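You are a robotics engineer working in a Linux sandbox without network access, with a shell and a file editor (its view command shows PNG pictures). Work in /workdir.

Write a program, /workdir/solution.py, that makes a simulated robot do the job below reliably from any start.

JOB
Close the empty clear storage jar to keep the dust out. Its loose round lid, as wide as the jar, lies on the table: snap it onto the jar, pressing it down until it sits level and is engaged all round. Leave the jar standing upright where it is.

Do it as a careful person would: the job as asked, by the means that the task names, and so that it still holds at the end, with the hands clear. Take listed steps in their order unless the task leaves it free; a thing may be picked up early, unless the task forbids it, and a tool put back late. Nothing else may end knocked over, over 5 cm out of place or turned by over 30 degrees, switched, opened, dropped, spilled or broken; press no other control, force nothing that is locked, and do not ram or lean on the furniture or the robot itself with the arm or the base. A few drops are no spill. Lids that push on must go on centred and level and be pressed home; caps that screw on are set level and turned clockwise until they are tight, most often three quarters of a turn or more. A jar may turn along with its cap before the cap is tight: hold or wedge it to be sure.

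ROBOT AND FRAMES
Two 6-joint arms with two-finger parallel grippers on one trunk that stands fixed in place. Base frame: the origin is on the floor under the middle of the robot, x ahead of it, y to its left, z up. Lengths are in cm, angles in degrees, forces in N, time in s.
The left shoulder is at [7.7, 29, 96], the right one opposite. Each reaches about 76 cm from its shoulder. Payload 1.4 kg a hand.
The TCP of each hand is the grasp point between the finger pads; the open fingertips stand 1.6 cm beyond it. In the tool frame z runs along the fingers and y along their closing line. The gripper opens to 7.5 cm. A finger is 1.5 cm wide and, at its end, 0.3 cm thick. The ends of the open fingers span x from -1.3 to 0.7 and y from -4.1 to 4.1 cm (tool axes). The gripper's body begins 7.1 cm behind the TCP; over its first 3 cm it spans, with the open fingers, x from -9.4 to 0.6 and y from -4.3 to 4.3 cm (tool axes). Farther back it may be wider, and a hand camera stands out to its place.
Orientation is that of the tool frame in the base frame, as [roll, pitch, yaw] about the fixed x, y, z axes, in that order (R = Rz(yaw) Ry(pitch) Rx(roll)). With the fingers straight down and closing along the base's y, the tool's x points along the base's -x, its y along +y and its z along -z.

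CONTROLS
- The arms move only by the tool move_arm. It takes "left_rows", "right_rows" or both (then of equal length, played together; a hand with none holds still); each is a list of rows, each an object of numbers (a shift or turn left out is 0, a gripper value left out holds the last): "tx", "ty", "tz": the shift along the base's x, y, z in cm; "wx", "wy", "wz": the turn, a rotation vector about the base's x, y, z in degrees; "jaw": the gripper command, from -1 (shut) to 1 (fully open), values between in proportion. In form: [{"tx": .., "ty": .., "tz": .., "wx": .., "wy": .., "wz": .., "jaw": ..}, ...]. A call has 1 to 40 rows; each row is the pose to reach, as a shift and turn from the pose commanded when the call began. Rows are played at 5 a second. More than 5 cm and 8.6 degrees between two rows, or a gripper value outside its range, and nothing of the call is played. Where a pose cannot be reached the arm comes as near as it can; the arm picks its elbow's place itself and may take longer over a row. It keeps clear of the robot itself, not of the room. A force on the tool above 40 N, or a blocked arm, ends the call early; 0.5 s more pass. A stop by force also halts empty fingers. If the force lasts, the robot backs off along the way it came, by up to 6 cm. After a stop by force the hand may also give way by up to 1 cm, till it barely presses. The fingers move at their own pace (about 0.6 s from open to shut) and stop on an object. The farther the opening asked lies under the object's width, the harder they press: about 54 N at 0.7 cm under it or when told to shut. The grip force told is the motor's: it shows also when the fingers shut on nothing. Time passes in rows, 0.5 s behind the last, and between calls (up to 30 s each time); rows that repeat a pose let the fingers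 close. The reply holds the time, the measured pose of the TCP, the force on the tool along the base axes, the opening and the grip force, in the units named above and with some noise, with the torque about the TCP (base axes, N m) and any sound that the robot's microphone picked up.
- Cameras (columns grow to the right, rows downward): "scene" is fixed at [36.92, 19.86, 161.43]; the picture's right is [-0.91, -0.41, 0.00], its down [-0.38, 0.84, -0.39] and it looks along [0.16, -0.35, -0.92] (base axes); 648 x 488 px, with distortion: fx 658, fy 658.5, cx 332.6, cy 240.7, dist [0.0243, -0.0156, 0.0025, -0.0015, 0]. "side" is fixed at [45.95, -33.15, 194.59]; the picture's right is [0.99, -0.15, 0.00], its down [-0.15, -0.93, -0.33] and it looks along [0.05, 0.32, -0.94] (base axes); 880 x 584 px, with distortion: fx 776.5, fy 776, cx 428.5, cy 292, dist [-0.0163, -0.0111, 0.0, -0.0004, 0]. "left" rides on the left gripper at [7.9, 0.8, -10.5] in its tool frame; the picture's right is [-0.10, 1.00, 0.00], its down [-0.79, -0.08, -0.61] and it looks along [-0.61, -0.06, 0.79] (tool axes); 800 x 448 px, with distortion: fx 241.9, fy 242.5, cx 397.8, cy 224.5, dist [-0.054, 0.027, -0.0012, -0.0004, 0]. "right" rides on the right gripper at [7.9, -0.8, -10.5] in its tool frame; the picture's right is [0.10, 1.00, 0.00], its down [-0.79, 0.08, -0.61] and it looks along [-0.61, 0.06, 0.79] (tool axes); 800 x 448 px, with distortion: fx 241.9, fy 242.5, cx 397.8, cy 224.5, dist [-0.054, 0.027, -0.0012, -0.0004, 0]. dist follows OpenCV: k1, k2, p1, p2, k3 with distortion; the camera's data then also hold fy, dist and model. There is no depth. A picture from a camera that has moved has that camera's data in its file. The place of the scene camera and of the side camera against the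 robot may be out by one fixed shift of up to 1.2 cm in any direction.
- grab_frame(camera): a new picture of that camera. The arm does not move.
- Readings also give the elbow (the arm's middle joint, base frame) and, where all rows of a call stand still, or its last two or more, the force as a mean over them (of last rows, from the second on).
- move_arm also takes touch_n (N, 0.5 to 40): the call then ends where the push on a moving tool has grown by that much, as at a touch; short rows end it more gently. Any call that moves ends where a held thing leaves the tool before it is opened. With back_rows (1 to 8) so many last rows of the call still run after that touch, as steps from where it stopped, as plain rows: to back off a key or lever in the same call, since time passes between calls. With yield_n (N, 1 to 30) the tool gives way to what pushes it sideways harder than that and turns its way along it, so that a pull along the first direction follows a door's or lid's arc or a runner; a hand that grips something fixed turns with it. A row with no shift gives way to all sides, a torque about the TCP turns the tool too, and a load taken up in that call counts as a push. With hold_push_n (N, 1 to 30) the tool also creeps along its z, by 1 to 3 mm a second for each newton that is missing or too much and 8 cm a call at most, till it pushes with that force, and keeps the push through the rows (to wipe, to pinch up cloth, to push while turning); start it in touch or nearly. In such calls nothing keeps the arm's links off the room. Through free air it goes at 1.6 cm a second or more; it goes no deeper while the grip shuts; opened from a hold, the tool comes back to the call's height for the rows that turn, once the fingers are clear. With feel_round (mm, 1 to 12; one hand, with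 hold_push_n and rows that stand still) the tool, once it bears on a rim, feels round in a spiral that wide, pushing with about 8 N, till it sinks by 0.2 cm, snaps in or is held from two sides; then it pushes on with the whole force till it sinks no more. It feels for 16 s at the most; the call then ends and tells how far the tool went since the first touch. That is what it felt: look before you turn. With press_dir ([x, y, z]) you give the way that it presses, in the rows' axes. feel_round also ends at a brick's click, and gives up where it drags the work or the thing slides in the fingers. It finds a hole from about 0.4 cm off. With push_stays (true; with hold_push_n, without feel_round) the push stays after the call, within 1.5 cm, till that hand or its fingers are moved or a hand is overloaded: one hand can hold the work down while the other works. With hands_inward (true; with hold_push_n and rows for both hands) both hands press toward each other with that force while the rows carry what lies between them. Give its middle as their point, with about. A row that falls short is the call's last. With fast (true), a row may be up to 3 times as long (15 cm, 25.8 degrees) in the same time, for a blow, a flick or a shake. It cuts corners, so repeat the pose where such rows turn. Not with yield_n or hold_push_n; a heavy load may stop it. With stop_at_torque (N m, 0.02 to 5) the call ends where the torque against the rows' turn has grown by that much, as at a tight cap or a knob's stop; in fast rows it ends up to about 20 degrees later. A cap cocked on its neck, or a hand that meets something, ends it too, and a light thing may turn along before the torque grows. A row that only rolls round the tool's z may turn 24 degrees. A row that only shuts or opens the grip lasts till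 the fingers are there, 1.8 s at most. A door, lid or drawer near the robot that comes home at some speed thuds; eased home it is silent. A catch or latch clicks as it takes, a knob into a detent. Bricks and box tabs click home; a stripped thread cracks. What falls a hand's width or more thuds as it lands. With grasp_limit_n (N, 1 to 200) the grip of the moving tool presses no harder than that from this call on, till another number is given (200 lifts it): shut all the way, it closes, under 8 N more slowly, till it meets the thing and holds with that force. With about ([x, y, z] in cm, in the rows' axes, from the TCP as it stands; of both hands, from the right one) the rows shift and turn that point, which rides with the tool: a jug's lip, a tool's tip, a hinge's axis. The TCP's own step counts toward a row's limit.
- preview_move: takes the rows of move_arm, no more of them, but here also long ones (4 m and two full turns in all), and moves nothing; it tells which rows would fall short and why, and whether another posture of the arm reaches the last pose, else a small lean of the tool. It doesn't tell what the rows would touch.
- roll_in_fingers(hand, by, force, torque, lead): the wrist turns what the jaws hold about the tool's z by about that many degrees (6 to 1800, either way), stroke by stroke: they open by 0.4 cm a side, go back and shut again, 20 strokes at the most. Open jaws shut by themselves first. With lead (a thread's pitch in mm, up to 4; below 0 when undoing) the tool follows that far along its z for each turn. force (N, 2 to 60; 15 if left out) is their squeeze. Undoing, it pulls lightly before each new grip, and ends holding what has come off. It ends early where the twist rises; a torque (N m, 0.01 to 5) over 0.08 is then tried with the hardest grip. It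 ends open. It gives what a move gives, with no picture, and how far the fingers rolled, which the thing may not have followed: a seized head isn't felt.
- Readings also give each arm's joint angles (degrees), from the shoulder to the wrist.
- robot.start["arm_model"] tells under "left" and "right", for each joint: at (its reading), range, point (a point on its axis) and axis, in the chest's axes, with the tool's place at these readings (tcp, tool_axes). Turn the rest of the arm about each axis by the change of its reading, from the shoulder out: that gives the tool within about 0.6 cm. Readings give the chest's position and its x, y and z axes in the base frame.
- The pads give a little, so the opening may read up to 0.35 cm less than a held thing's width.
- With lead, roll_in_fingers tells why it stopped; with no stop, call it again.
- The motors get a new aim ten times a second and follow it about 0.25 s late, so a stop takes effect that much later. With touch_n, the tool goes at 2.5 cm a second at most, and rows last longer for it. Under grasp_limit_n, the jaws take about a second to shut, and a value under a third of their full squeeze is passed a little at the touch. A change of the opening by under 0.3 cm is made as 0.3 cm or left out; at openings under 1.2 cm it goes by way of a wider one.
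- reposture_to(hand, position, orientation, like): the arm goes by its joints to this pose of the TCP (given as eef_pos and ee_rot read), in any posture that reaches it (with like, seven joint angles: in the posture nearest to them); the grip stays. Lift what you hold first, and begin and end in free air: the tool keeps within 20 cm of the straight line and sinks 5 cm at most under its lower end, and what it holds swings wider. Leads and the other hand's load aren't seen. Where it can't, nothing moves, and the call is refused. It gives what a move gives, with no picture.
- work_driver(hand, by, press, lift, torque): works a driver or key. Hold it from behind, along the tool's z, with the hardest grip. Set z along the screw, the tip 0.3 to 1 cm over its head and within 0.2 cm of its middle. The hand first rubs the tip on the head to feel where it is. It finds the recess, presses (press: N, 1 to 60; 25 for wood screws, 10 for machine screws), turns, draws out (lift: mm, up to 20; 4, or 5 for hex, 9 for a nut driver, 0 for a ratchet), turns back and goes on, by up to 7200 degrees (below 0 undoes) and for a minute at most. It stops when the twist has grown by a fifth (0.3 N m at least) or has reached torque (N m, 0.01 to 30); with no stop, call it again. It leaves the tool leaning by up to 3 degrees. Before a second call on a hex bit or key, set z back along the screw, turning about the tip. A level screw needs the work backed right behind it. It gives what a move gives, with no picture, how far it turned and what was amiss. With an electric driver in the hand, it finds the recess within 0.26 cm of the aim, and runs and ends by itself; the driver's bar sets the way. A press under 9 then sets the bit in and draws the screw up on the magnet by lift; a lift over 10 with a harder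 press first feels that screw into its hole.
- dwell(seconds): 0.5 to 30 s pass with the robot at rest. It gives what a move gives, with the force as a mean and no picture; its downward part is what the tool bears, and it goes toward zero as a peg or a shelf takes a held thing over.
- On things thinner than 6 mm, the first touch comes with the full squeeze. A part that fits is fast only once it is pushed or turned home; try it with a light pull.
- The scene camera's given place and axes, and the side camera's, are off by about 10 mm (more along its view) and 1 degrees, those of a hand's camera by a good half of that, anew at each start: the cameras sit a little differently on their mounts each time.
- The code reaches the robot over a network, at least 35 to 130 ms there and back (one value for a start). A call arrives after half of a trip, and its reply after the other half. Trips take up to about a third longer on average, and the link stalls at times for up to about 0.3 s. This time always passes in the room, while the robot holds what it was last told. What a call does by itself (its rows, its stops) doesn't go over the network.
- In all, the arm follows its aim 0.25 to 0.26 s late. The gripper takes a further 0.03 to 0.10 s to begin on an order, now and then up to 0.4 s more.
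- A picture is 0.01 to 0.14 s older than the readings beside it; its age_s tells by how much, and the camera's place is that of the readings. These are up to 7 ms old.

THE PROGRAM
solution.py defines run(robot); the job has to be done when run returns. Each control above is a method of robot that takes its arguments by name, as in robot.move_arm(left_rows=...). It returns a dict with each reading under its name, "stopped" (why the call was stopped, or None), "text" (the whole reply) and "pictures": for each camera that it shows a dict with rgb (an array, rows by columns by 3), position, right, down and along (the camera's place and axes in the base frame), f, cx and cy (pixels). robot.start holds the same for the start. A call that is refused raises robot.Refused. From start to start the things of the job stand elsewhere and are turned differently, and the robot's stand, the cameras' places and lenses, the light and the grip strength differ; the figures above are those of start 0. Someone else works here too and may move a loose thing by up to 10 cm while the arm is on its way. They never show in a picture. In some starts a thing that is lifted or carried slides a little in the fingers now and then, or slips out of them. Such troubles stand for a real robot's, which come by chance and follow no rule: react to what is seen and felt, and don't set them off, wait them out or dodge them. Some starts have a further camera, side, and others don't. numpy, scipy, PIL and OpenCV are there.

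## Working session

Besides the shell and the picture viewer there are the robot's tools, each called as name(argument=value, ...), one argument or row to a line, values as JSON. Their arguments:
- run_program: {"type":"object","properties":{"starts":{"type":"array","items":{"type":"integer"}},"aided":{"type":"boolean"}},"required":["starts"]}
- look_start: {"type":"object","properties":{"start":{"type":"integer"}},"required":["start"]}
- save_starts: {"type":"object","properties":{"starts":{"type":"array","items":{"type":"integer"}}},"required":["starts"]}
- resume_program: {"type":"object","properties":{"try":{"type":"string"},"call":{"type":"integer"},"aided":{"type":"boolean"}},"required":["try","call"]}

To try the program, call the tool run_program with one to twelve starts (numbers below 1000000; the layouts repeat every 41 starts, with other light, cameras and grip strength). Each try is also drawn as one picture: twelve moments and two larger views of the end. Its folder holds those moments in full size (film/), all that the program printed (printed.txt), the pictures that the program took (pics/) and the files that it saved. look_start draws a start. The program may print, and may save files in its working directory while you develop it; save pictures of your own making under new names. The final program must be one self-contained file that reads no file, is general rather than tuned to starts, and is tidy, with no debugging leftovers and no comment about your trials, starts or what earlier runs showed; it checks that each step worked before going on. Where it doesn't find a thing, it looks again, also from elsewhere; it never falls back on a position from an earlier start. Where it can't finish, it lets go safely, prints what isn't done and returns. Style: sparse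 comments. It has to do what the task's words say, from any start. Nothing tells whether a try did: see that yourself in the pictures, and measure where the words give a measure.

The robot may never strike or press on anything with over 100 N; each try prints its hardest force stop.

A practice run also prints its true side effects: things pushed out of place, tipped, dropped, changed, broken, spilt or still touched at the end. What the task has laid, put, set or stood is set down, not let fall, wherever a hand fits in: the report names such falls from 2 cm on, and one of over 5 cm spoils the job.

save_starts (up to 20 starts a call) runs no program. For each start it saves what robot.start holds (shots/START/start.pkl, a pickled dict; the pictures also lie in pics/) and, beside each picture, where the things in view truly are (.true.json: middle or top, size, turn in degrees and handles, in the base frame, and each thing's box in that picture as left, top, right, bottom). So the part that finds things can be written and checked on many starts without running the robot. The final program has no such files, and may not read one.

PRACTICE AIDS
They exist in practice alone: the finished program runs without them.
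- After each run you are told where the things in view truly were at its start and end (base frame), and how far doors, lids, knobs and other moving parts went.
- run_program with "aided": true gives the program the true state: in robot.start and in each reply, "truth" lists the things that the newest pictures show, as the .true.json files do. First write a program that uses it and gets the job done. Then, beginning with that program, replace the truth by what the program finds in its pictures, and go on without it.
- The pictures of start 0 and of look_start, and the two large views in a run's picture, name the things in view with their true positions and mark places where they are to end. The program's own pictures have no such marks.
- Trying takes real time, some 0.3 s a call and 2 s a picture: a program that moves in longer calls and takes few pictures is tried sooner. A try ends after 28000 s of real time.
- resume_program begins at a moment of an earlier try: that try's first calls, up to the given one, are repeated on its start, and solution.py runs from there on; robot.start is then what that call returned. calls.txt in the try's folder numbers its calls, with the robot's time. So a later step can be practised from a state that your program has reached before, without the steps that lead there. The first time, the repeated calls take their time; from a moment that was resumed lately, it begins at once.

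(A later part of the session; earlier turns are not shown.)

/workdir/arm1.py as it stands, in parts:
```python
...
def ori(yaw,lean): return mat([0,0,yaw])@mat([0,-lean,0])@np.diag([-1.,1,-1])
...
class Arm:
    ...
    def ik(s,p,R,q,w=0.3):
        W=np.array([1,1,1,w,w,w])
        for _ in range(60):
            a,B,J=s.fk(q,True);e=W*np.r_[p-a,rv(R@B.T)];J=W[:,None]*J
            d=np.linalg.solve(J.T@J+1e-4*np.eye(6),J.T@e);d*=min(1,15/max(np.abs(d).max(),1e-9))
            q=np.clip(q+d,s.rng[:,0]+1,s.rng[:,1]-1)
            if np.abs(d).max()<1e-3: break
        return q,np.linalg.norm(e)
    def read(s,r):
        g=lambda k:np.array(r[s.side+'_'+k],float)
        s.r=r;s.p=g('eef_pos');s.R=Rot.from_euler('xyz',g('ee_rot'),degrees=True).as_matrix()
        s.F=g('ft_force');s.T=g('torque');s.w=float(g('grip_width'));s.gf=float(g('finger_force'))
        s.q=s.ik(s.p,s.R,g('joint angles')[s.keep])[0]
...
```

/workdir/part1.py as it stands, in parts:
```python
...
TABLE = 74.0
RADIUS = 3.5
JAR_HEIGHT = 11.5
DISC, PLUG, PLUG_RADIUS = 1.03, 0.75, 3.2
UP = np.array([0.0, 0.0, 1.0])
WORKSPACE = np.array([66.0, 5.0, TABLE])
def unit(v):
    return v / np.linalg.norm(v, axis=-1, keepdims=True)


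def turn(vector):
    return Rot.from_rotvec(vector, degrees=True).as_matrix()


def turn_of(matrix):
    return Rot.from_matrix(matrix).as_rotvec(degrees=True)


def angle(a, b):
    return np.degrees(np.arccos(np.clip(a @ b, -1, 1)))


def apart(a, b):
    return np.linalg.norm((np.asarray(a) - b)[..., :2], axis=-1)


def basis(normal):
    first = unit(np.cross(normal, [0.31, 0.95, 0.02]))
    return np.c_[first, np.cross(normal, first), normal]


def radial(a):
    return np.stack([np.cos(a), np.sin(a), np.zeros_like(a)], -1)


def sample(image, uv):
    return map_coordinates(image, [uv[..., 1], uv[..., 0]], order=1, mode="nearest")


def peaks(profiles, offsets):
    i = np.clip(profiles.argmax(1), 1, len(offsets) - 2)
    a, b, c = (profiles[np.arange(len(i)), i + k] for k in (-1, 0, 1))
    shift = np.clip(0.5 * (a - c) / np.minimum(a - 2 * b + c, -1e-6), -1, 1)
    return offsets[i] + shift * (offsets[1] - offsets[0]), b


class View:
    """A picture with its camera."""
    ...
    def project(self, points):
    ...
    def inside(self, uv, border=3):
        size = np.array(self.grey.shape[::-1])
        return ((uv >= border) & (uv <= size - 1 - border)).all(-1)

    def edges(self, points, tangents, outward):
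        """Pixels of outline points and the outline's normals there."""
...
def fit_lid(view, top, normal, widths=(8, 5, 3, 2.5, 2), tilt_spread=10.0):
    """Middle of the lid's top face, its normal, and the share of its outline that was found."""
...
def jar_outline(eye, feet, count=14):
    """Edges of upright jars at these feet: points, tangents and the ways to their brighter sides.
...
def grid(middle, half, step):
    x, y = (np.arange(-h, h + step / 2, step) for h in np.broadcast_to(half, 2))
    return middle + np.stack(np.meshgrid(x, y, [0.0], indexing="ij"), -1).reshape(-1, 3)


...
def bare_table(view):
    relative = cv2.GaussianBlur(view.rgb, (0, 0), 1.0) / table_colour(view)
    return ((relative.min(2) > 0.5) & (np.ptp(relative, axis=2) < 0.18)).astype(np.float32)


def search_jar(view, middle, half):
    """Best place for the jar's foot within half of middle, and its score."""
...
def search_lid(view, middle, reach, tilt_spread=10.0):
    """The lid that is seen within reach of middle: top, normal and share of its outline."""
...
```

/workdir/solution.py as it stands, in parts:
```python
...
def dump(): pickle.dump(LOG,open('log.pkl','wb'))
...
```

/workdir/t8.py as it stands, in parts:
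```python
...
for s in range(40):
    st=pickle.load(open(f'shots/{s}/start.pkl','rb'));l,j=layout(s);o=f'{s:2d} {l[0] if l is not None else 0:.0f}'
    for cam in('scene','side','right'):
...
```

```bash
cd /workdir; cat >> part1.py <<'E'


def fit_jar(view, rim, axis, widths=(9, 5, 3, 2), height_spread=0.4, tilt_spread=4.0, dbg=None):
    """Middle of the jar's rim, its axis, and the length of wall found on the poorer side."""
    expected_height, expected_axis, length = rim[2], axis, 0.0
    count = 45
    part = np.repeat(np.arange(5), count)
    image = np.log(view.grey + 12)
    for width in widths:
        B = basis(axis)
        points, tangents, outward = (a[0] for a in jar_outline((view.pos - rim) @ B, -JAR_HEIGHT * UP[None], count))
        uv, across = view.edges(rim + points @ B.T, tangents @ B.T, outward @ B.T)
        offsets = np.arange(-width - 8, width + 8.01, 0.25)
        line = uv[:, None] + (offsets + EDGE_BIAS[part, None])[..., None] * across[:, None]
        profiles = gaussian_filter1d(sample(image, line).reshape(5, count, -1), 1.0, axis=1).reshape(5 * count, -1)
        rise = 4 * gaussian_filter1d(profiles, 3.0, order=1)
        beyond = np.max([np.abs(rise[:, 32 + k:len(offsets) - 32 + k]) for k in range(12, 25, 2)], 0)
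        shift, strength = peaks(np.minimum(rise[:, 32:-32], 0.1) - 0.8 * beyond, offsets[32:-32])
        steep = np.where(np.abs(offsets - shift[:, None]) < 1.1, rise, -1)
        shift = peaks(steep, offsets)[0]
        ok = (strength > np.where(part < 2, 0.006, 0.003)) & (np.abs(shift) < width) & view.inside(uv, 6)
        if min((ok & (part == k)).sum() for k in (0, 1)) < 4:
            return rim, axis, 0.0
        found = (uv + shift[:, None] * across)[ok]
        weight = np.where(part < 2, 1, 0.5)[ok]

        def errors(x):
            moved = Rot.from_rotvec(B[:, :2] @ x[3:]).as_matrix() @ B
            off = ((view.project(rim + x[:3] + points[ok] @ moved.T) - found) * across[ok]).sum(1)
            return np.r_[off * weight, (rim[2] + x[2] - expected_height) / height_spread,
                         (moved[:, 2] - expected_axis) / np.radians(tilt_spread)]

        def loss(z):
            scale = max(0.35, width / 6) ** 2
            rho = np.array([scale * np.log1p(z / scale), 1 / (1 + z / scale), 0 * z])
            rho[:, -4:] = [z[-4:], np.ones(4), np.zeros(4)]
            return rho

        x = least_squares(errors, np.zeros(5), loss=loss, max_nfev=30).x
        good = np.abs(errors(x)[:-4]) < 0.7 * weight
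        length = min((good & (part[ok] == k)).sum() for k in (0, 1)) * 0.9 * JAR_HEIGHT / count
        rim, axis = rim + x[:3], Rot.from_rotvec(B[:, :2] @ x[3:]).apply(axis)
    if dbg is not None: dbg.update(found=found, good=good, part=part[ok])
    return rim, axis, length


def fingertips(view, guesses):
    """Pixel of each fingertip; the fingers are dark against the table and point up in the picture."""
    grey = cv2.GaussianBlur(view.grey, (0, 0), 0.5)
    tips = []
    for x, y in guesses.astype(int) - [35, 30]:
        patch = grey[y:y + 75, x:x + 70]
        dark = cv2.resize(patch, None, fx=4, fy=4) < np.percentile(patch, [3, 60]).mean()
        labels = cv2.connectedComponents(cv2.morphologyEx(dark.astype(np.uint8), cv2.MORPH_OPEN, np.ones((5, 5))))[1]
        finger = np.bincount(labels[-1][labels[-1] > 0], minlength=1).argmax()
        rows, columns = np.nonzero(labels == finger)
        end = rows < rows.min() + 12
        tips.append([x + (columns[end].mean() + 0.5) / 4 - 0.5, y + rows.min() / 4 - 0.5])
    return np.array(tips)
E
sed -i 's/^WORKSPACE = .*/&\nEDGE_BIAS = np.array([1.2, 1.2, 0.5, 0.0, 0.5])/' part1.py
cat > t10.py <<'E'
import pickle,time
from part1 import *
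np.set_printoptions(precision=2,suppress=True,linewidth=200)
log=pickle.load(open('runs/006_start22/log.pkl','rb'))
k=0;ims=[]
for i,e in enumerate(log):
    if e[0]!='pic' or e[1]!='right' or i<15: continue
    d=e[3];T=d['R']@d['E'];v=View(e[2]);v.pos,v.axes=d['p']+T@d['cam_t'],T@d['cam_R']
    t={{'glass storage jar':'gla'}.get(x['name'],x['name']):np.array(x['centre']) for x in d['truth']}
    top,n,sh=fit_lid(v,d['p']+T@[0,0,.9]+[0,0,.55],UP,widths=(10,8,5,3,2.5,2))
    rim=top-0.89*n+t['gla']-t['lid']+[0,0,5.75]
    f2,sc=search_jar(v,np.array([60,0,74.]),3);dbg={};t0=time.time()
    r,a,L=fit_jar(v,f2+11.5*UP,UP,dbg=dbg)
    print(i,'lid',top,angle(n,UP).round(1),sh.round(2),'rim by truth',rim,'search',f2[:2],round(sc,2),'fit-truth',r-rim,np.degrees(a[:2]),L,'%.2f'%(time.time()-t0))
    im=cv2.resize(e[2]['rgb'][...,::-1],None,fx=2,fy=2,interpolation=cv2.INTER_CUBIC)
    for u,g in zip(dbg['found'],dbg['good']): cv2.circle(im,tuple(map(int,u*2+.5)),1,(0,255,0) if g else (0,0,255),-1)
    ims.append(im[::-1,::-1][400:,620:1000])
    k+=1
    if k>3: break
cv2.imwrite('m.png',np.hstack(ims))
E
python3 t10.py; python3 -c "
import json;print(json.load(open('runs/006_start22/pics/017_right.json')))
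import pickle;c=pickle.load(open('shots/22/start.pkl','rb'))['pictures']['right'];print({k:v for k,v in c.items() if k!='rgb'})"
```

```text
19 lid [60.69 -0.09 88.21] 0.8 0.84 rim by truth [60.7  -0.08 85.37] search [60.6 -0.2] 0.54 fit-truth [0.05 0.   0.04] [0.84 0.45] 8.97 0.04
23 lid [60.65 -0.07 87.57] 0.5 0.89 rim by truth [60.65 -0.06 85.33] search [60.4 -0.3] 0.56 fit-truth [0.09 0.03 0.12] [0.74 0.38] 9.2 0.05
26 lid [60.58 -0.18 86.88] 0.4 0.9 rim by truth [60.68 -0.17 85.24] search [61.5  0.4] 0.54 fit-truth [0.08 0.11 0.51] [0.95 0.55] 8.74 0.06
29 lid [60.75 -0.04 86.71] 0.9 0.9 rim by truth [60.66 -0.14 85.37] search [61.4  0.4] 0.57 fit-truth [0.17 0.14 0.21] [1.36 0.8 ] 8.74 0.06
{'position': [48.86, -7.48, 91.68], 'right': [-0.5471, 0.8353, -0.0536], 'down': [0.1133, 0.1373, 0.9841], 'along': [0.8294, 0.5322, -0.1697], 'f': 241.9, 'cx': 397.8, 'cy': 224.5, 'fy': 242.5, 'dist': [-0.054, 0.027, -0.0012, -0.0004, 0], 'model': 'radial', 'age_s': 0.044}
{'position': array([ 21.53, -16.06, 106.91]), 'right': array([-0.0959,  0.9953,  0.0088]), 'down': array([0.7877, 0.0705, 0.6121]), 'along': array([ 0.6086,  0.0657, -0.7907]), 'f': 241.9, 'cx': 397.8, 'cy': 224.5, 'fy': 242.5, 'dist': array([-0.054 ,  0.027 , -0.0012, -0.0004,  0.    ]), 'model': 'radial', 'age_s': 0.029}
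```

View /workdir/m.png

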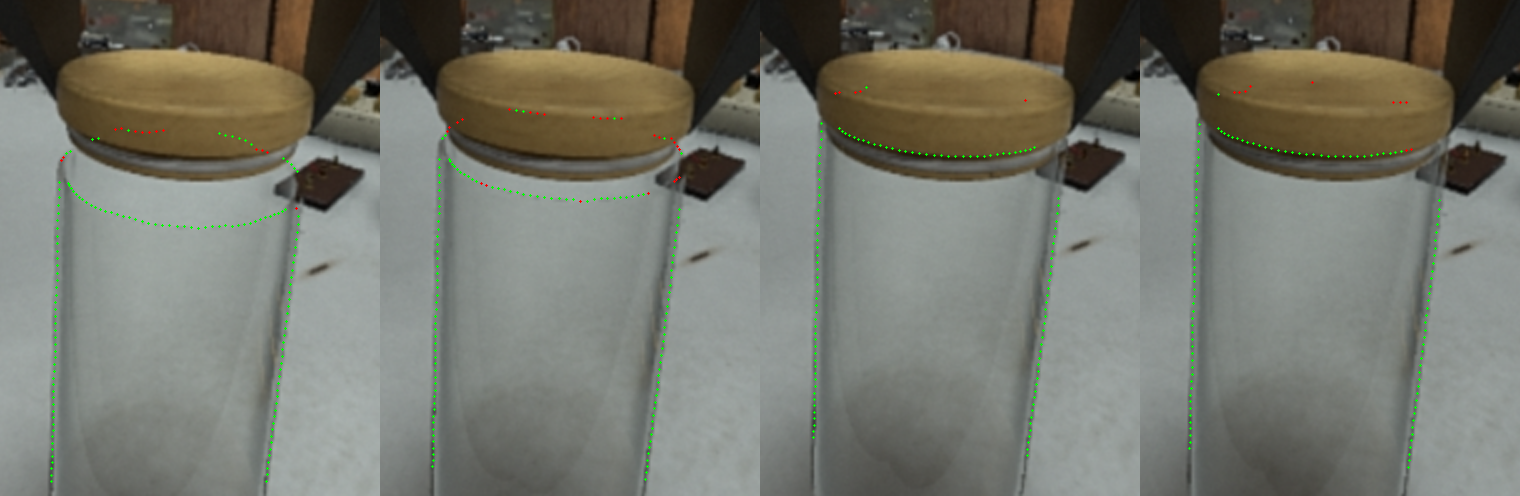

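```bash
cd /workdir; cat geo.py | head -40; sed -n '/^def run/,$p' runs/003_start1/solution.py | head -40; head -c 1500 runs/003_start1/printed.txt
```

```text
import numpy as np, cv2, pickle, json
def proj(c,P):
    P=np.atleast_2d(P)-c['position']
    x=P@c['right'];y=P@c['down'];z=P@c['along']
    x=x/z;y=y/z;k1,k2,p1,p2,k3=c['dist'];r2=x*x+y*y
    g=1+k1*r2+k2*r2**2+k3*r2**3
    xd=x*g+2*p1*x*y+p2*(r2+2*x*x);yd=y*g+p1*(r2+2*y*y)+2*p2*x*y
    return np.stack([c['f']*xd+c['cx'],c['fy']*yd+c['cy']],-1)
def run(robot):
    print(robot.start.get('truth'))
    R=Arm(robot,'right');L=Arm(robot,'left')
    lid=np.array([64,-10,75.3]);jar=np.array([67.9,15.3,85.5])
    y=R.yaw_to(lid);u=np.array([np.cos(np.radians(y)),np.sin(np.radians(y)),0])
    r=R.move(lid-10*u+[0,0,16],ori(y,40));print(r['text'])
    r=grab(robot,'right');print(r['text'])
    R.move(lid-8*u+[0,0,8]);grab(robot,'right')
    R.move(lid-3*u+[0,0,5]);grab(robot,'right')
    for i in range(4): R.move(R.cp+[0,.2,0],tag='y')
    for i in range(4): R.move(R.cp+[0,-.2,0],tag='y')
    for i in range(4): R.move(R.cp+[0,0,.2],tag='z')
    for i in range(4): R.move(R.cp+[0,0,-.2],tag='z')
    y=L.yaw_to(jar);u=np.array([np.cos(np.radians(y)),np.sin(np.radians(y)),0])
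    L.move(jar-12*u+[0,0,14],ori(y,45));grab(robot,'left')
    L.move(jar-4*u+[0,0,6],ori(y,50));grab(robot,'left')
    r=L.move(jar+[0,0,4],ori(y,65));print(r['text']);grab(robot,'left')
    grab(robot,'scene');grab(robot,'side')
    dump()
[{'name': 'glass storage jar', 'centre': [67.9, 15.3, 79.7], 'size': [7.0, 7.0, 11.5], 'yaw': -64.0, 'tilt': 0, 'foot_top_z': [74.0, 85.5]}, {'name': 'lid', 'centre': [64.0, -10.0, 74.9], 'size': [7.0, 7.0, 1.8], 'yaw': -90.0, 'tilt': 0, 'foot_top_z': [74.0, 75.8]}]
 right t=2.8 cmd [ 54.55 -13.26  91.3 ] err [-0.17 -0.01  0.44] rot [-0.22 -0.07 -0.22] F [-2.4  1.6  0.6] T [-0.02  0.09 -0.02] w 7.51 gf 0.1 stop None pics []
clock: 2.8
left_eef_pos: [27.98, 17.78, 99.99]
left_ee_rot: [180.0, -0.4, 179.7]
left_ft_force: [0.2, 0.8, -0.1]
left_torque: [-0.03, 0.01, 0.02]
left_grip_width: 7.51
left_finger_force: 0.1
left_joint angles: [24.8, 4.5, 0.0, 95.4, 80.4, 89.9, 24.5]
left_elbow: [9.7, 28.29, 122.29]
right_eef_pos: [54.38, -13.27, 91.74]
right_ee_rot: [-179.7, 40.0, -161.0]
right_ft_force: [-2.4, 1.6, 0.6]
right_torque: [-0.02, 0.09, -0.02]
right_grip_width: 7.51
right_finger_force: 0.1
right_joint angles: [19.2, 28.6, 0.0, 89.3, 22.0, 90.5, 0.2]
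right_elbow: [19.82, -25.18, 119.19]
right joints allow a turn about the tool's z of: [120.0, -120.0]
chest position: [-0.01, 0.02, 96.01]
chest axes: [[1.0, 0.0, 0.0], [0.0, 1.0, 0.0], [0.0, 0.0, 1.0]]
taken
 right t=4.6 cmd [ 56.44 -12.61  83.3 ] err [0.12 0.12 0.78] rot [-0.05 -0.55 -0.22] F [0.2 0.1 1.6] T [-0.04  0.05 -0.05] w 7.51 gf 0.2 stop None pics []
 right t=6.1 cmd [ 61.16 -10.98  80.3 ] err [0.07 0.12 0.59] rot [ 0.04 -0.83 -0.22] F [-7.2 -3.   0.7] T [-0.02 -0.11  0.01] w 7.51 gf 0.1 stop None pics []
y right t=7.2 c
```

```bash
cd /workdir; cat > t11.py <<'E'
import pickle,numpy as np
exec(open('vis0.py').read());exec(open('arm1.py').read())
st=pickle.load(open('shots/22/start.pkl','rb'))
A=Arm(None,'right',st)
for z in (76,87,92):
  for lean in (20,30,40,48,55,62,70):
    q=A.q.copy();o=[];seen=set()
    for d in np.arange(45,78,.25):
        q,e=A.ik(np.array([6+d,-30,z]),ori(0,lean),q)
        for lim in (150,160,168,173.9):
            if q[2]>lim and lim not in seen: seen.add(lim);o.append(f'J3>{lim}: {d} (J2 {q[1]:.0f} J4 {q[3]:.0f})')
        if e>.1: break
    print(z,lean,' | '.join(o))
E
python3 t11.py
```

```text
76 20 
76 30 
76 40 
76 48 
76 55 
76 62 
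76 70 
87 20 
87 30 
87 40 
87 48 
87 55 
87 62 
87 70 
92 20 
92 30 
92 40 
92 48 
92 55 
92 62 
92 70 
```

```bash
cd /workdir; sed -i 's/q=A.q.copy();o=\[\]/q=A.ik(np.array([51,-30,z]),ori(0,lean),A.ik(np.array([45,-25,90]),ori(0,lean),A.q)[0])[0];o=[]/; s/if e>.1: break/if e>.1: o.append(f"end {d} {q.round()}");break/' t11.py; python3 t11.py
```

```text
76 20 end 57.75 [ 0. 85. 14. 60. 90.  0.]
76 30 end 62.0 [ 0. 85. 17. 48. 90.  0.]
76 40 end 66.0 [ 0. 86. 19. 35. 90.  0.]
76 48 end 68.75 [ 0. 89. 17. 26. 90.  0.]
76 55 end 71.0 [ 0. 90. 19. 15. 90.  0.]
76 62 end 72.75 [ 0. 93. 18.  7. 90.  0.]
76 70 end 74.25 [  0. 100.  11.  -1.  90.  -0.]
87 20 end 55.75 [ 0. 71. 17. 71. 90.  0.]
87 30 end 60.25 [ 0. 72. 18. 59. 90.  0.]
87 40 end 64.5 [ 0. 75. 17. 48. 90.  0.]
87 48 end 67.75 [ 0. 77. 17. 38. 90.  0.]
87 55 end 70.25 [ 0. 81. 14. 30. 90.  0.]
87 62 end 72.75 [ 0. 80. 20. 17. 90.  0.]
87 70 end 74.75 [ 0. 85. 17.  8. 90. -0.]
92 20 end 54.0 [ 0. 65. 18. 76. 90.  0.]
92 30 end 58.5 [ 0. 67. 17. 66. 90.  0.]
92 40 end 63.0 [ 0. 69. 16. 54. 90.  0.]
92 48 end 66.5 [ 0. 71. 18. 43. 90.  0.]
92 55 end 69.25 [ 0. 74. 17. 34. 90.  0.]
92 62 end 71.75 [ 0. 76. 16. 25. 90.  0.]
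92 70 end 74.25 [ 0. 79. 18. 13. 90. -0.]
```

```bash
cd /workdir; python3 - <<'E'
s=open('part1.py').read()
s=s.replace("""    image = np.log(view.grey + 12)
    for width in widths:
        B = basis(axis)""","""    image, bare = np.log(view.grey + 12), bare_table(view)
    for width in widths:
        B = basis(axis)""")
s=s.replace("""        if min((ok & (part == k)).sum() for k in (0, 1)) < 4:""","""        around = uv[:, None] + (shift[:, None] + np.arange(-4, 5, 2))[..., None] * across[:, None]
        ok &= (part < 2) | (sample(bare, around).min(1) > 0.5)
        if min((ok & (part == k)).sum() for k in (0, 1)) < 4:""")
open('part1.py','w').write(s)
E
cat > part2.py <<'E'


# Per joint: the command offset that friction swallows (degrees) and the stiffness (N m/rad).
SLACK = np.array([0.22, 0.95, 0.25, 0.25, 0.3, 0.22])
STIFFNESS = np.array([80, 80, 80, 10, 10, 10])
TIP = np.array([0.6, 0.0, 1.55])
OPEN_TIPS = TIP + [[0, -3.85, 0], [0, 3.85, 0]]
ELBOW_RESERVE = 0.8


class Setback(Exception):
    """A step did not work out."""


def heading(yaw):
    return radial(np.radians(np.asarray(yaw, float)))


def pose(yaw, lean):
    """Fingers down, leaning forward by lean, toward yaw."""
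    return turn([0, 0, yaw]) @ turn([0, -lean, 0]) @ np.diag([-1.0, 1, -1])


def swing(a, b):
    """The smallest turn that takes a to b."""
    return turn(unit(np.cross(a, b) + 1e-12) * angle(a, b))


class Arm:
    """One arm. Orientations are those the hand truly has: the reading times self.skew."""

    def __init__(self, robot, side, sounds):
        self.robot, self.side, self.sounds = robot, side, sounds
        model, chest = robot.start["arm_model"][side], np.array(robot.start["chest position"])
        self.joints = [i for i, (low, high) in enumerate(model["range"]) if high > low]
        self.zero, self.range, axes, points = (np.array(model[k], float)[self.joints]
                                               for k in ("at", "range", "axis", "point"))
        self.axes, self.points = unit(axes), points + chest
        self.zero_tcp = np.array(model["tcp"]) + chest
        self.zero_turn = Rot.from_matrix(np.array(model["tool_axes"]).T).as_matrix()
        self.base = self.points[0]
        self.span = np.linalg.norm(np.diff(self.points[1:4], axis=0), axis=1).sum()
        wrist = self.zero_turn.T @ (self.points[3] - self.zero_tcp)
        self.wrist = np.array([-np.hypot(*wrist[:2]), 0, wrist[2]])
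        self.skew = np.eye(3)
        self.height_error = 0.0
        self.calibrated = False
        self.lid = None
        self.read(robot.start)
        self.commanded = self.p, self.R
        view = View(robot.start["pictures"][side])
        self.given_mount = self.mount = self.R.T @ (view.pos - self.p), self.R.T @ view.axes

    @property
    def tool(self):
        return self.R @ self.skew

    def forward(self, q):
        steps = Rot.from_rotvec(self.axes * (q - self.zero)[:, None], degrees=True).as_matrix()
        R, shift, axes, points = np.eye(3), np.zeros(3), [], []
        for step, axis, point in zip(steps, self.axes, self.points):
            axes.append(R @ axis)
            points.append(R @ point + shift)
            shift, R = shift + R @ (point - step @ point), R @ step
        p = R @ self.zero_tcp + shift
        return p, R @ self.zero_turn, np.r_[np.radians(np.cross(axes, p - np.array(points))).T, np.array(axes).T]

    def inverse(self, p, R, q):
        weights = np.array([1, 1, 1, 0.3, 0.3, 0.3])
        low, high = self.range[:, 0] + 1, self.range[:, 1] - 1
        low[2] = 24  # keeps the elbow bent
        for _ in range(60):
            at, turned, J = self.forward(q)
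            error, J = weights * np.r_[p - at, turn_of(R @ turned.T)], weights[:, None] * J
            step = np.linalg.solve(J.T @ J + 1e-4 * np.eye(6), J.T @ error)
            if q[2] + step[2] < low[2]:
                J[:, 2] = 0
                step = np.linalg.solve(J.T @ J + 1e-4 * np.eye(6), J.T @ error)
                step[2] = low[2] - q[2]
            q = np.clip(q + step * min(1, 15 / (np.abs(step).max() + 1e-9)), low, high)
            if np.abs(step).max() < 1e-3:
                break
        return q

    def yaw_to(self, p):
        return np.degrees(np.arctan2(p[1] - self.base[1], p[0] - self.base[0]))

    def least_lean(self, p, aside=0.0):
        """The lean it takes to reach p with the hand turned aside by that angle; inf if none does."""
        leans = np.arange(0, 80, 0.5)
        turns = Rot.from_euler("yz", np.c_[-leans, 0 * leans + aside], degrees=True).as_matrix()
        wrists = turns @ (np.diag([-1.0, 1, -1]) @ self.skew.T @ self.wrist) + [apart(p, self.base), 0, p[2]]
        out = np.hypot(wrists[:, 0], wrists[:, 1]) - apart(self.points[1], self.base)
        fits = np.hypot(out, wrists[:, 2] - self.points[1, 2]) < self.span - ELBOW_RESERVE
        return leans[fits.argmax()] if fits.any() else np.inf

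    def reaching(self, p, yaw, lean):
        return pose(yaw, max(lean, min(78, self.least_lean(p, yaw - self.yaw_to(p)))))

    def read(self, reply):
        def value(name):
            return np.array(reply[f"{self.side}_{name}"], float)

        self.p, self.R = value("eef_pos"), Rot.from_euler("xyz", value("ee_rot"), degrees=True).as_matrix()
        self.q = self.inverse(self.p, self.R, value("joint angles")[self.joints])
        self.width = float(value("grip_width"))

    def play(self, postures, jaw=None, **options):
        for first in range(0, len(postures), 40):
            rows = []
            for q in postures[first:first + 40]:
                p, R, _ = self.forward(q)
                change = np.r_[p - self.commanded[0], turn_of(R @ self.commanded[1].T)]
                rows.append(dict(zip(("tx", "ty", "tz", "wx", "wy", "wz"), map(float, change))))
                if jaw is not None:
                    rows[-1]["jaw"] = jaw
            reply = self.robot.move_arm(**{self.side + "_rows": rows}, **options)
            self.read(reply)
            if reply.get("heard"):
                self.sounds.append(str(reply["heard"]))
            if reply["stopped"]:
                self.commanded = self.p, self.R
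                raise Setback(f"the {self.side} arm was stopped: {reply['stopped']}")
            self.commanded = p, R

    def follow(self, waypoints, step=3.0, jaw=None):
        """Through (position, orientation) pairs, each joint led by its slack."""
        p, R, q, postures = self.p, self.R, self.q, []
        for goal, orientation in waypoints:
            shift, twist = goal - p, turn_of(orientation @ self.skew.T @ R.T)
            count = int(max(1, np.ceil(np.linalg.norm(shift) / step), np.ceil(np.linalg.norm(twist) / 2 / step)))
            for t in np.arange(1, count + 1) / count:
                ahead = self.inverse(p + shift * t, turn(twist * t) @ R, q)
                postures.append(ahead + SLACK * np.clip((ahead - q) * count / 0.15, -1, 1))
                q = ahead
            p, R = goal, turn(twist) @ R
        self.play(postures + [postures[-1], q], jaw)

    def move(self, p, orientation=None, **options):
        self.follow([(np.asarray(p, float), self.tool if orientation is None else orientation)], **options)

    def settle(self, p, orientation, tolerance=0.1, tries=3):
        weights = np.array([1, 1, 1, 0.05, 0.05, 0.05])
        damping = np.diag([0.02, 0.12, 0.02, 0.02, 0.02, 0.02]) ** 2
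        for _ in range(tries):
            error = np.r_[p - self.p, turn_of(orientation @ self.tool.T)]
            if np.linalg.norm(error[:3]) < tolerance and np.linalg.norm(error[3:]) < 1.5:
                return
            J = weights[:, None] * self.forward(self.q)[2]
            step = np.linalg.solve(J.T @ J + damping, J.T @ (weights * error))
            led = self.q + step + SLACK * np.clip(step / 0.12, -1, 1)
            self.play([led, led, self.q + step])

    def grip(self, jaw, force=None):
        self.play([self.q] * (6 if force else 4), jaw, **({"grasp_limit_n": force} if force else {}))

    def look(self):
        view = View(self.robot.grab_frame(camera=self.side)["pictures"][self.side])
        self.R = view.axes @ self.given_mount[1].T
        self.p = view.pos - self.R @ self.given_mount[0]
        self.q = self.inverse(self.p, self.R, self.q)
        return self.place_camera(view)

    def place_camera(self, view):
        view.pos, view.axes = self.p + self.tool @ self.mount[0], self.tool @ self.mount[1]
        return view

    def calibrate(self, view):
        """Finds how the camera sits on the hand from where it sees the open fingertips."""
        place, axes = view.pos, view.axes = self.given_mount
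        tips = fingertips(view, view.project(OPEN_TIPS))

        def errors(x):
            view.pos, view.axes = place + x[:3], turn(x[3:]) @ axes
            return np.r_[(view.project(OPEN_TIPS) - tips).ravel() / 0.4, x[:3] / 0.5, x[3:] / 0.6]

        x = least_squares(errors, np.zeros(6)).x
        self.calibrated = np.linalg.norm(errors(x)) < 5
        note('calibrate', self.side, x, np.linalg.norm(errors(x)))
        if self.calibrated:
            self.mount = view.pos, view.axes
        self.place_camera(view)

    def level(self, view, upward, point):
        """Corrects the hand's orientation so that upward is up; returns where point then lies."""
        correction = swing(upward, UP)
        self.skew = self.R.T @ correction @ self.tool
        self.place_camera(view)
        return self.p + correction @ (point - self.p)
E
cat > part3.py <<'E'


SAFE_HEIGHT = TABLE + JAR_HEIGHT + 5
LID_TOP = TABLE + DISC + PLUG
MOST_LEAN = 50.0
HULL = np.concatenate([np.linspace(a, b, 6) * [1, side, 1] for side in (-1, 1) for a, b in (
    ([0.7, 4.1, 1.6], [2, 7, -5]), ([-1.3, 4.1, 1.6], [-3, 7, -5]), ([2, 7, -5], [3, 5, -14]),
    ([-3, 7, -5], [-9.4, 4.3, -7.1]), ([-9.4, 4.3, -7.1], [-9.4, 0, -7.1]), ([-9.4, 4.3, -7.1], [-8, 4.3, -22]),
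    ([3, 5, -14], [0, 4.3, -24]), ([9.5, 2.5, -10], [3, 2.5, -12]), ([2, 0, 2], [2, 3.5, 0]), ([-2, 0, 4], [-2, 3.5, 2]))])


def hand_at(top, yaw, lean, short=-0.35, below=1.15):
    """TCP that puts the fingertips short of and below the middle of the lid's top."""
    return top - short * heading(yaw) - below * UP - pose(yaw, lean) @ TIP


class Job:
    def __init__(self, robot):
        self.robot, self.sounds = robot, []
        self.arms = [Arm(robot, side, self.sounds) for side in ("right", "left")]
        self.fixed = [name for name in ("side", "scene") if name in robot.start["pictures"]]
        self.lid = self.jar = None
        self.table_views = []

    def survey(self, pictures):
        lids, jars, self.table_views = [], [], []
        for name in self.fixed:
            view = View(pictures[name])
            top, _, share = search_lid(view, WORKSPACE, 45, tilt_spread=2)
            if share > 0.55:
                top = view.pos + (top - view.pos) * (view.pos[2] - LID_TOP) / (view.pos[2] - top[2])
                lids.append((share, top))
                self.table_views.append((view, top))
            foot, score = search_jar(view, WORKSPACE, (22, 36))
            if score > 0.48:
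                jars.append((score, foot))
        self.lid, self.jar = agreed(lids), agreed(jars)
        note('survey', self.lid, self.jar)

    def clearance(self, p, orientation):
        points = p + HULL @ orientation.T
        beside = np.maximum(apart(points, self.jar) - RADIUS, 0)
        return np.hypot(beside, np.maximum(points[:, 2] - TABLE - JAR_HEIGHT, 0)).min()

    def grasp_way(self, arm, top, lean, most=MOST_LEAN):
        """Best (merit, yaw, lean) for the hand at a lid on the table, or None."""
        best = None
        for aside in (0, 8, -8, 16, -16, 24, -24):
            yaw = arm.yaw_to(top) + aside
            needed = max(lean, arm.least_lean(hand_at(top, yaw, 45) + 0.5 * heading(yaw), aside))
            if needed > most:
                continue
            p = hand_at(top, yaw, needed)
            room = min(self.clearance(p + h * (UP - 0.4 * heading(yaw)), pose(yaw, needed)) for h in (0, 3, 7))
            merit = min(room, 4) - 0.04 * abs(aside) - 0.1 * max(0, needed - 42)
            if room > 1.2 and (best is None or merit > best[0]):
                best = merit, yaw, needed
            if room > 4:
                break
        return best

    def free_spots(self):
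        spots = grid(np.array([self.lid[0] - 2, 0, LID_TOP]), (10, 18), 2.0)
        patch = grid(-(LID_TOP - TABLE) * UP, 6, 1.0)
        patch = patch[apart(patch, np.zeros(3)) < 5.8]
        free = np.zeros(len(spots), bool)
        for view, top in self.table_views:
            points = spots[:, None] + patch + (top - self.surveyed_lid) * [1, 1, 0]
            uv = view.project(points)
            bare = (sample(bare_table(view), uv) > 0.5) | (apart(points, top) < RADIUS + 1.5)
            free |= (bare & view.inside(uv)).mean(1) > 0.97
        return spots[free]

    def relay_spot(self, giver, taker):
        best = None
        for spot in self.free_spots():
            take = self.grasp_way(taker, spot, self.carry_lean(taker))
            give = take and self.grasp_way(giver, spot, 36)
            if give:
                merit = min(take[0], give[0]) + 0.2 * (take[0] + give[0]) - 0.03 * apart(spot, self.lid)
                if best is None or merit > best[0]:
                    best = merit, spot, give[2]
        return best

    def jar_lean(self, arm):
        return arm.least_lean(self.jar + (JAR_HEIGHT + 2) * UP)

    def carry_lean(self, arm):
        return float(np.clip(self.jar_lean(arm) + 2, 34, 47))

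    def plan(self):
        """The arm that takes the lid, and the spot and lean for passing it to the other arm, if needed."""
        routes = []
        for placer, other in (self.arms, self.arms[::-1]):
            strain = max(0, self.jar_lean(placer) - 46)
            if self.grasp_way(placer, self.lid, self.carry_lean(placer), MOST_LEAN + 4 * (placer.side == 'right')):
                routes.append((strain, placer, None))
            elif self.grasp_way(other, self.lid, 36, MOST_LEAN + 4):
                relay = self.relay_spot(other, placer)
                if relay:
                    routes.append((strain + 7 - min(relay[0], 3), other, relay[1:]))
        note('routes', [(round(c, 1), a.side, r) for c, a, r in routes])
        if not routes:
            raise Setback("no arm reaches both the lid and the jar")
        return min(routes, key=lambda route: route[0])[1:]


def agreed(findings):
    """The mean of the findings that lie near the most certain one."""
    if not findings:
        return None
    best = max(findings, key=lambda finding: finding[0])[1]
    return np.mean([place for _, place in findings if apart(place, best) < 6], 0)
E
cat > t12.py <<'E'
import pickle,time,types,sys
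exec(open('part1.py').read());exec(open('part2.py').read());exec(open('part3.py').read())
np.set_printoptions(precision=1,suppress=True,linewidth=200)
out=[]
def note(*a): out.append(' '.join(map(str,a)))
for s in range(40):
    out.clear();t=time.time()
    r=types.SimpleNamespace(start=pickle.load(open(f'shots/{s}/start.pkl','rb')))
    J=Job(r);J.survey(r.start['pictures']);J.surveyed_lid=J.lid
    try: a,rel=J.plan()
    except Setback as e: print('   FAIL',e)
    print(s,J.lid[:2],J.jar[:2],[J.jar_lean(a) for a in J.arms],out[-1].replace('array','').replace('np.float64',''),len(J.free_spots()),'%.0fs'%(time.time()-t))
E
python3 t12.py
```

```text
0 [ 64.1 -13.8] [61.4 14. ] [np.float64(60.0), np.float64(27.5)] routes [((14.0), 'right', None), (4, 'right', (([60.1, -6. , 75.8]), 36))] 133 2s
1 [ 63.4 -10.3] [67.2 15.2] [inf, np.float64(39.5)] routes [(inf, 'right', None), (4, 'right', (([59.4, -6. , 75.8]), 36))] 135 2s
2 [64.2 -4.2] [59.  14.2] [np.float64(55.0), np.float64(22.5)] routes [((9.0), 'right', None), (0, 'left', None)] 147 2s
3 [63.2 -5.2] [57.1 17.5] [np.float64(57.0), np.float64(16.0)] routes [((11.0), 'right', None), (0, 'left', None)] 143 1s
4 [ 59.2 -15. ] [61.1  9. ] [np.float64(51.0), np.float64(30.5)] routes [((5.0), 'right', None), (4, 'right', (([ 55.2, -12. ,  75.8]), 36))] 153 2s
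5 [58.3 -5. ] [63.9 13.3] [np.float64(65.0), np.float64(33.5)] routes [((19.0), 'right', None), (0, 'left', None)] 164 2s
6 [ 63.8 -14.4] [58.9 17.1] [np.float64(60.0), np.float64(20.0)] routes [((14.0), 'right', None), (4, 'right', (([59.8, -6. , 75.8]), 36))] 133 2s
7 [ 63.5 -10.2] [57.7 11.1] [np.float64(47.0), np.float64(21.5)] routes [((1.0), 'right', None), (4, 'right', (([ 57.5, -10. ,  75.8]), 36))] 149 2s
8 [ 63.3 -11.2] [61.8 13.2] [np.float64(59.5), np.float64(29.0)] routes [((13.5), 'right', None), (4, 'right', (([ 57.3, -10. ,  75.8]), 36))] 133 1s
9 [ 64.2 -14.6] [69.7 14.2] [inf, np.float64(46.0)] routes [(inf, 'right', None), (4, 'right', (([ 58.2, -12. ,  75.8]), 36))] 156 1s
10 [59.6 -9.9] [52.9 19.6] [np.float64(52.5), np.float64(5.0)] routes [((6.5), 'right', None), (0, 'left', None)] 133 1s
11 [61.8 -9.9] [73.6 17.5] [inf, np.float64(54.0)] routes [(inf, 'right', None), ((12.0), 'right', (([ 59.8, -10. ,  75.8]), 36))] 133 1s
12 [ 69.2 -10.6] [73.6 20.1] [inf, np.float64(52.5)] routes [(inf, 'right', None), ((10.5), 'right', (([61.2, -8. , 75.8]), 36))] 174 1s
13 [68.9 -9. ] [68.6 20.9] [inf, np.float64(40.5)] routes [(inf, 'right', None), (4, 'right', (([64.9,  0. , 75.8]), (44.0)))] 133 1s
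14 [64.4 -9.4] [71.5 21.6] [inf, np.float64(47.0)] routes [(inf, 'right', None), ((5.0), 'right', (([62.4, -6. , 75.8]), 36))] 142 2s
15 [ 67.9 -15.4] [65.4 -5.6] [np.float64(42.5), np.float64(55.5)] routes [(0, 'right', None)] 133 1s
16 [58.2 -4. ] [71.3 10.6] [inf, np.float64(52.5)] routes [(inf, 'right', None), ((6.5), 'left', None)] 181 1s
17 [ 69.7 -14.1] [69.7 -4.3] [np.float64(53.5), np.float64(65.0)] routes [((7.5), 'right', None)] 133 1s
18 [64. -5.] [64.2 29.2] [inf, np.float64(29.0)] routes [(inf, 'right', None), (0, 'left', None)] 180 1s
19 [65.2 -5.4] [69.2 15.1] [inf, np.float64(44.0)] routes [(inf, 'right', None), (4, 'right', (([63.2, -4. , 75.8]), 36))] 154 2s
20 [68.7 -8.7] [66.3 12.5] [np.float64(70.5), np.float64(39.0)] routes [((24.5), 'right', None), (4, 'right', (([62.7, -2. , 75.8]), (36.5)))] 176 2s
21 [ 60.1 -17.7] [61.2 15.4] [np.float64(62.0), np.float64(26.0)] routes [((16.0), 'right', None), (4, 'right', (([ 56.1, -12. ,  75.8]), 36))] 135 1s
22 [ 65.3 -10.3] [61.2 -0.7] [np.float64(38.5), np.float64(40.0)] routes [(0, 'right', None)] 134 1s
23 [ 63.2 -14.5] [72.1  4.5] [np.float64(74.0), np.float64(60.0)] routes [((28.0), 'right', None), ((18.0), 'right', (([ 59.2, -10. ,  75.8]), 36))] 177 1s
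24 [ 60.  -14.9] [67.1 -5. ] [np.float64(47.0), np.float64(58.5)] routes [((1.0), 'right', None), ((16.5), 'right', (([ 56. , -14. ,  75.8]), 36))] 129 1s
25 [68.1 -9.2] [72.1 21. ] [inf, np.float64(48.5)] routes [(inf, 'right', None), ((6.5), 'right', (([62.1, -6. , 75.8]), 36))] 165 2s
26 [69.5 -6.5] [68.4  6.7] [np.float64(65.0), np.float64(48.5)] routes [((19.0), 'right', None)] 133 1s
27 [69. -9.] [68.9 16.8] [inf, np.float64(42.5)] routes [(inf, 'right', None), (4, 'right', (([63. , -4. , 75.8]), 36))] 162 1s
28 [ 68.5 -11.3] [68.9 23.8] [inf, np.float64(40.0)] routes [(inf, 'right', None), (4, 'right', (([60.5, -6. , 75.8]), 36))] 167 1s
29 [64.3 -9.4] [61.  16.4] [np.float64(64.0), np.float64(25.5)] routes [((18.0), 'right', None), (4, 'right', (([60.3, -6. , 75.8]), 36))] 133 2s
30 [58.5 -5.1] [54.5 13.7] [np.float64(45.0), np.float64(12.5)] routes [(0, 'right', None), (0, 'left', None)] 139 1s
31 [ 69.3 -14.4] [73.1 -2.9] [np.float64(65.5), np.float64(75.0)] routes [((19.5), 'right', None), ((35.2), 'right', (([65.3,  2. , 75.8]), (47.5)))] 133 1s
32 [58.2 -4.9] [67.1 24.4] [inf, np.float64(36.0)] routes [(inf, 'right', None), (0, 'left', None)] 205 2s
33 [65.1 -9.8] [76.2  6.3] [inf, np.float64(72.0)] routes [(inf, 'right', None), ((30.0), 'right', (([61.1, -8. , 75.8]), 36))] 167 2s
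34 [ 64.1 -10.9] [62.2 23.4] [inf, np.float64(25.0)] routes [(inf, 'right', None), (4, 'right', (([60.1, -6. , 75.8]), 36))] 180 2s
35 [63.9 -9.1] [59.2 19.5] [np.float64(66.5), np.float64(19.5)] routes [((20.5), 'right', None), (4, 'right', (([59.9, -6. , 75.8]), 36))] 134 2s
36 [64.1 -6.6] [73.3 20.8] [inf, np.float64(52.0)] routes [(inf, 'right', None), ((10.0), 'right', (([62.1, -6. , 75.8]), 36))] 190 2s
37 [ 64.  -10.2] [59.9 19. ] [np.float64(67.0), np.float64(21.5)] routes [((21.0), 'right', None), (4, 'right', (([60. , -6. , 75.8]), 36))] 149 2s
38 [68.6 -9.8] [76.  12.3] [inf, np.float64(64.5)] routes [(inf, 'right', None), ((22.5), 'right', (([62.6, -6. , 75.8]), 36))] 149 2s
39 [ 63.9 -10.6] [68.5  3.1] [np.float64(60.0), np.float64(52.0)] routes [((14.0), 'right', None), ((10.0), 'right', (([ 59.9, -10. ,  75.8]), 36))] 125 1s
```

```bash
cd /workdir; python3 - <<'E'
s=open('part3.py').read()
i=s.index("\n\ndef agreed")
s=s[:i]+'''
    def travel(self, arm, p, orientation):
        """Straight there, or over the top where the jar is in the way."""
        twist = turn_of(orientation @ arm.tool.T)
        room = [self.clearance(arm.p + t * (p - arm.p), turn(t * twist) @ arm.tool) for t in np.linspace(0, 1, 25)]
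        waypoints = []
        if min(room) < min(3, room[0] - 0.3, room[-1] - 0.3):
            for place, turned in ((arm.p, arm.tool), (p, orientation)):
                if place[2] < SAFE_HEIGHT - 1:
                    waypoints.append(self.above(arm, place, turned))
        arm.follow(waypoints + [(p, orientation)])

    def above(self, arm, p, orientation):
        yaw, lean = yaw_and_lean(orientation)
        high = np.r_[p[:2], max(SAFE_HEIGHT, p[2])] - 2.5 * heading(yaw)
        return high, arm.reaching(high, yaw, lean)

    def park(self, arm):
        home = np.array([30, arm.base[1], 100.0])
        if apart(arm.p, home) > 8:
            arm.follow([self.above(arm, arm.p, arm.tool), (home, pose(0, 10))], step=4)

    def see_lid(self, arm, view):
        """The lid on the table as this hand sees it; it also shows the hand which way is up."""
        expected = self.lid + arm.height_error * UP
        top, normal, share = max(search_lid(view, expected, 16), fit_lid(view, expected, UP), key=lambda fit: fit[2])
        note('see_lid', arm.side, top, normal, share)
        if share < 0.5 or angle(normal, UP) > 16:
            raise Setback("the lid is not in sight")
        top = arm.level(view, normal, top)
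        arm.height_error = top[2] - LID_TOP
        self.lid = np.r_[top[:2], LID_TOP]
        return top

    def approach_lid(self, arm):
        for back in (18, 15, 21):
            yaw = arm.yaw_to(self.lid)
            p = np.r_[self.lid[:2], SAFE_HEIGHT] - back * heading(yaw)
            self.travel(arm, p, pose(yaw, 22))
            view = arm.look()
            if not arm.calibrated:
                arm.calibrate(view)
            self.see_lid(arm, view)
            if arm.calibrated:
                return
        raise Setback(f"the {arm.side} camera does not show the fingertips")

    def pick(self, arm, lean):
        self.approach_lid(arm)
        top = self.lid
        for rise in (7, 2.4):
            way = self.grasp_way(arm, top, lean, MOST_LEAN + 5)
            if way is None:
                raise Setback("there is no way to the lid")
            _, yaw, needed = way
            p = hand_at(top, yaw, needed) + rise * (UP - 0.4 * heading(yaw))
            self.travel(arm, p, arm.reaching(p, yaw, needed))
            top = self.see_lid(arm, arm.look())
        p, orientation = hand_at(top, yaw, needed), pose(yaw, needed)
        arm.follow([(p + 1.5 * UP - 0.3 * heading(yaw), orientation)], step=1)
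        arm.settle(p + 1.5 * UP - 0.3 * heading(yaw), orientation, tolerance=0.2, tries=1)
        top = self.see_lid(arm, arm.look())
        p = hand_at(top, yaw, needed)
        arm.move(p, orientation, step=0.6)
        arm.settle(p, orientation, tolerance=0.2, tries=2)
        note('at grasp', arm.p - p, 'lean', needed, 'skew', turn_of(arm.skew))
        arm.grip(-1, force=25)
        note('width', arm.width)
        if not 6.4 < arm.width < 7.3:
            raise Setback("the lid is not in the fingers")
        arm.lid = arm.tool.T @ (top - arm.p), arm.tool.T @ UP
        arm.move(arm.p + 3 * UP - heading(yaw), step=1)
        self.see_held_lid(arm, arm.look())

    def see_held_lid(self, arm, view):
        top, normal = arm.p + arm.tool @ arm.lid[0], arm.tool @ arm.lid[1]
        top, normal, share = fit_lid(view, top, normal)
        note('held', arm.tool.T @ (top - arm.p), arm.tool.T @ normal, share)
        if share < 0.45:
            raise Setback("the lid is not seen in the fingers")
        arm.lid = arm.tool.T @ (top - arm.p), arm.tool.T @ normal

    def hand_for_lid(self, arm, top, normal, yaw):
        """The hand's pose that brings the held lid to top, facing along normal."""
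        orientation = pose(yaw, 45)
        orientation = swing(orientation @ arm.lid[1], normal) @ orientation
        return top - orientation @ arm.lid[0], orientation

    def set_down(self, arm, spot):
        yaw, lean = yaw_and_lean(arm.tool)
        way = self.grasp_way(arm, spot, lean, MOST_LEAN + 8)
        yaw = way[1] if way else arm.yaw_to(spot)
        p, orientation = self.hand_for_lid(arm, spot + arm.height_error * UP, UP, yaw)
        self.travel(arm, p + 2.5 * UP, orientation)
        arm.move(p - 0.3 * UP, step=0.6)
        note('set down', arm.p - p)
        arm.grip(1)
        arm.lid, self.lid = None, spot
        arm.move(arm.p + 3 * UP - heading(yaw), step=1)
        self.see_lid(arm, arm.look())

    def see_jar(self, arm, view, reach, height_spread):
        expected = self.jar + arm.height_error * UP
        foot, score = search_jar(view, expected, reach)
        rim, axis, length = fit_jar(view, foot + JAR_HEIGHT * UP, UP, height_spread=height_spread)
        note('see_jar', foot, round(score, 2), rim, np.degrees(axis[:2]), length)
        if length < 2:
            raise Setback("the jar is not in sight")
        rim = arm.level(view, axis, rim)
        arm.height_error = rim[2] - TABLE - JAR_HEIGHT
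        self.jar = np.r_[rim[:2], TABLE]
        return rim

    def tilted(self, arm, rim, tilt, ahead, dip):
        """The hand's pose with the lid's near edge low: its plug ahead of the mouth's near wall, and dipped into it."""
        yaw = arm.yaw_to(rim)
        forward = heading(yaw)
        for tilt in np.arange(tilt, tilt + 40, 0.5):
            normal = np.cos(np.radians(tilt)) * UP - np.sin(np.radians(tilt)) * forward
            uphill = np.cross(np.cross(normal, forward), normal)
            lowest = rim + (ahead - PLUG_RADIUS) * forward - dip * UP
            top = lowest + (DISC + PLUG) * normal + PLUG_RADIUS * unit(uphill)
            p, orientation = self.hand_for_lid(arm, top, normal, yaw)
            if arm.least_lean(p) <= yaw_and_lean(orientation)[1]:
                break
        return p, orientation, tilt

    def hover(self, arm, tilt):
        rim = self.jar + (JAR_HEIGHT + arm.height_error) * UP
        for ahead, dip, reach, spread in ((-10, -9, 12, 1.0), (-1, -3.5, 2, 0.5), (0.7, -1.0, 1, 0.3)):
            p, orientation, _ = self.tilted(arm, rim, 0 if ahead < -5 else tilt, ahead, dip)
            self.travel(arm, p, orientation)
            view = arm.look()
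            self.see_held_lid(arm, view)
            rim = self.see_jar(arm, view, reach, spread)
            check(self, arm, rim)
        return rim

    def fetch(self):
        """Ends with the lid in the hand that is to close the jar."""
        arm, relay = self.plan()
        other = self.arms[arm is self.arms[0]]
        self.park(other)
        if relay:
            self.pick(arm, relay[1])
            self.set_down(arm, relay[0])
            self.park(arm)
            arm = other
        self.pick(arm, self.carry_lean(arm))
        return arm


def yaw_and_lean(orientation):
    side = orientation[:, 1]
    yaw = np.degrees(np.arctan2(-side[0], side[1]))
    return yaw, np.degrees(np.arctan2(orientation[:, 2] @ heading(yaw), -orientation[2, 2]))
'''+s[i:]
s=s.replace("""        self.lid, self.jar = agreed(lids), agreed(jars)
""","""        self.lid, self.jar = agreed(lids), agreed(jars)
        self.surveyed_lid = self.lid
""")
open('part3.py','w').write(s)
E
cat > dev.py <<'E'


import pickle, traceback
np.set_printoptions(precision=2, suppress=True, linewidth=200)
NOTES = []
def note(*a):
    NOTES.append(f'[{len(REC.log)}] ' + ' '.join(f'{x:.2f}' if isinstance(x, float) else str(x) for x in a))
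class Rec:
    """Records calls; replays the first `upto` of an earlier try."""
    def __init__(s, robot, old=None, upto=0):
        s.robot, s.log, s.old, s.upto, s.truth = robot, [], None, upto, {}
        s.Refused = getattr(robot, 'Refused', Exception)
        if old: s.start, s.old = pickle.load(open(f'/workdir/runs/{old}/log.pkl', 'rb'))
        else: s.start = robot.start
    def __getattr__(s, name):
        def call(**kw):
            if len(s.log) < s.upto:
                e = s.old[len(s.log)]; assert e[0] == name, (len(s.log), e[0], name); r = e[2]
            else: r = getattr(s.robot, name)(**kw)
            s.log.append((name, kw, r))
            if r.get('heard'): note('HEARD', r['heard'])
            if r.get('stopped'): note('STOPPED', r['stopped'])
            if name == 'grab_frame':
                s.truth = {{'glass storage jar': 'jar'}.get(t['name'], t['name']): t for t in r.get('truth', [])}
            return r
        return call
    def finish(s):
        pickle.dump((s.start, s.log), open('log.pkl', 'wb'))
        open('notes.txt', 'w').write('\n'.join(NOTES) + '\n')
def check(job, arm, rim):
    t = REC.truth
    if 'jar' in t and 'lid' in t and arm.lid:
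        mine = arm.p + arm.tool @ (arm.lid[0] - 0.89 * arm.lid[1]) - rim
        true = np.array(t['lid']['centre']) - t['jar']['centre'] - 5.75 * UP
        note('   check err(along,side,up)', turn([0, 0, -arm.yaw_to(rim)]) @ (mine - true), 'tilt', angle(arm.tool @ arm.lid[1], UP), t['lid']['tilt'], 'lean', yaw_and_lean(arm.tool)[1])
def state(arm, tag):
    arm.look(); t = REC.truth
    if 'jar' in t and 'lid' in t:
        d = np.array(t['lid']['centre']) - t['jar']['centre'] - 5.75 * UP
        note('  ', tag, 'lid-rim', turn([0, 0, -arm.yaw_to(t['jar']['centre'])]) @ d, 'lid tilt', t['lid']['tilt'], 'jar', t['jar']['centre'], t['jar']['tilt'], 'w', arm.width)
    else: note('  ', tag, 'no truth', list(t)[:3])
def run(robot):
    global REC
    REC = Rec(robot, *RESUME)
    try: main(REC)
    except Exception: note(traceback.format_exc()[-700:])
    finally: REC.finish()
    print(NOTES[-1][-300:])
E
cat > exp.py <<'E'
RESUME = ()
def main(robot):
    J = Job(robot); J.survey(robot.start['pictures'])
    arm = J.fetch()
    rim = J.hover(arm, 16)
    note('hover done')
E
cat > build.sh <<'E'
cat part1.py part2.py part3.py dev.py exp.py > solution.py
E
sh build.sh; python3 -c "import solution"
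```

```text
(no output)
```

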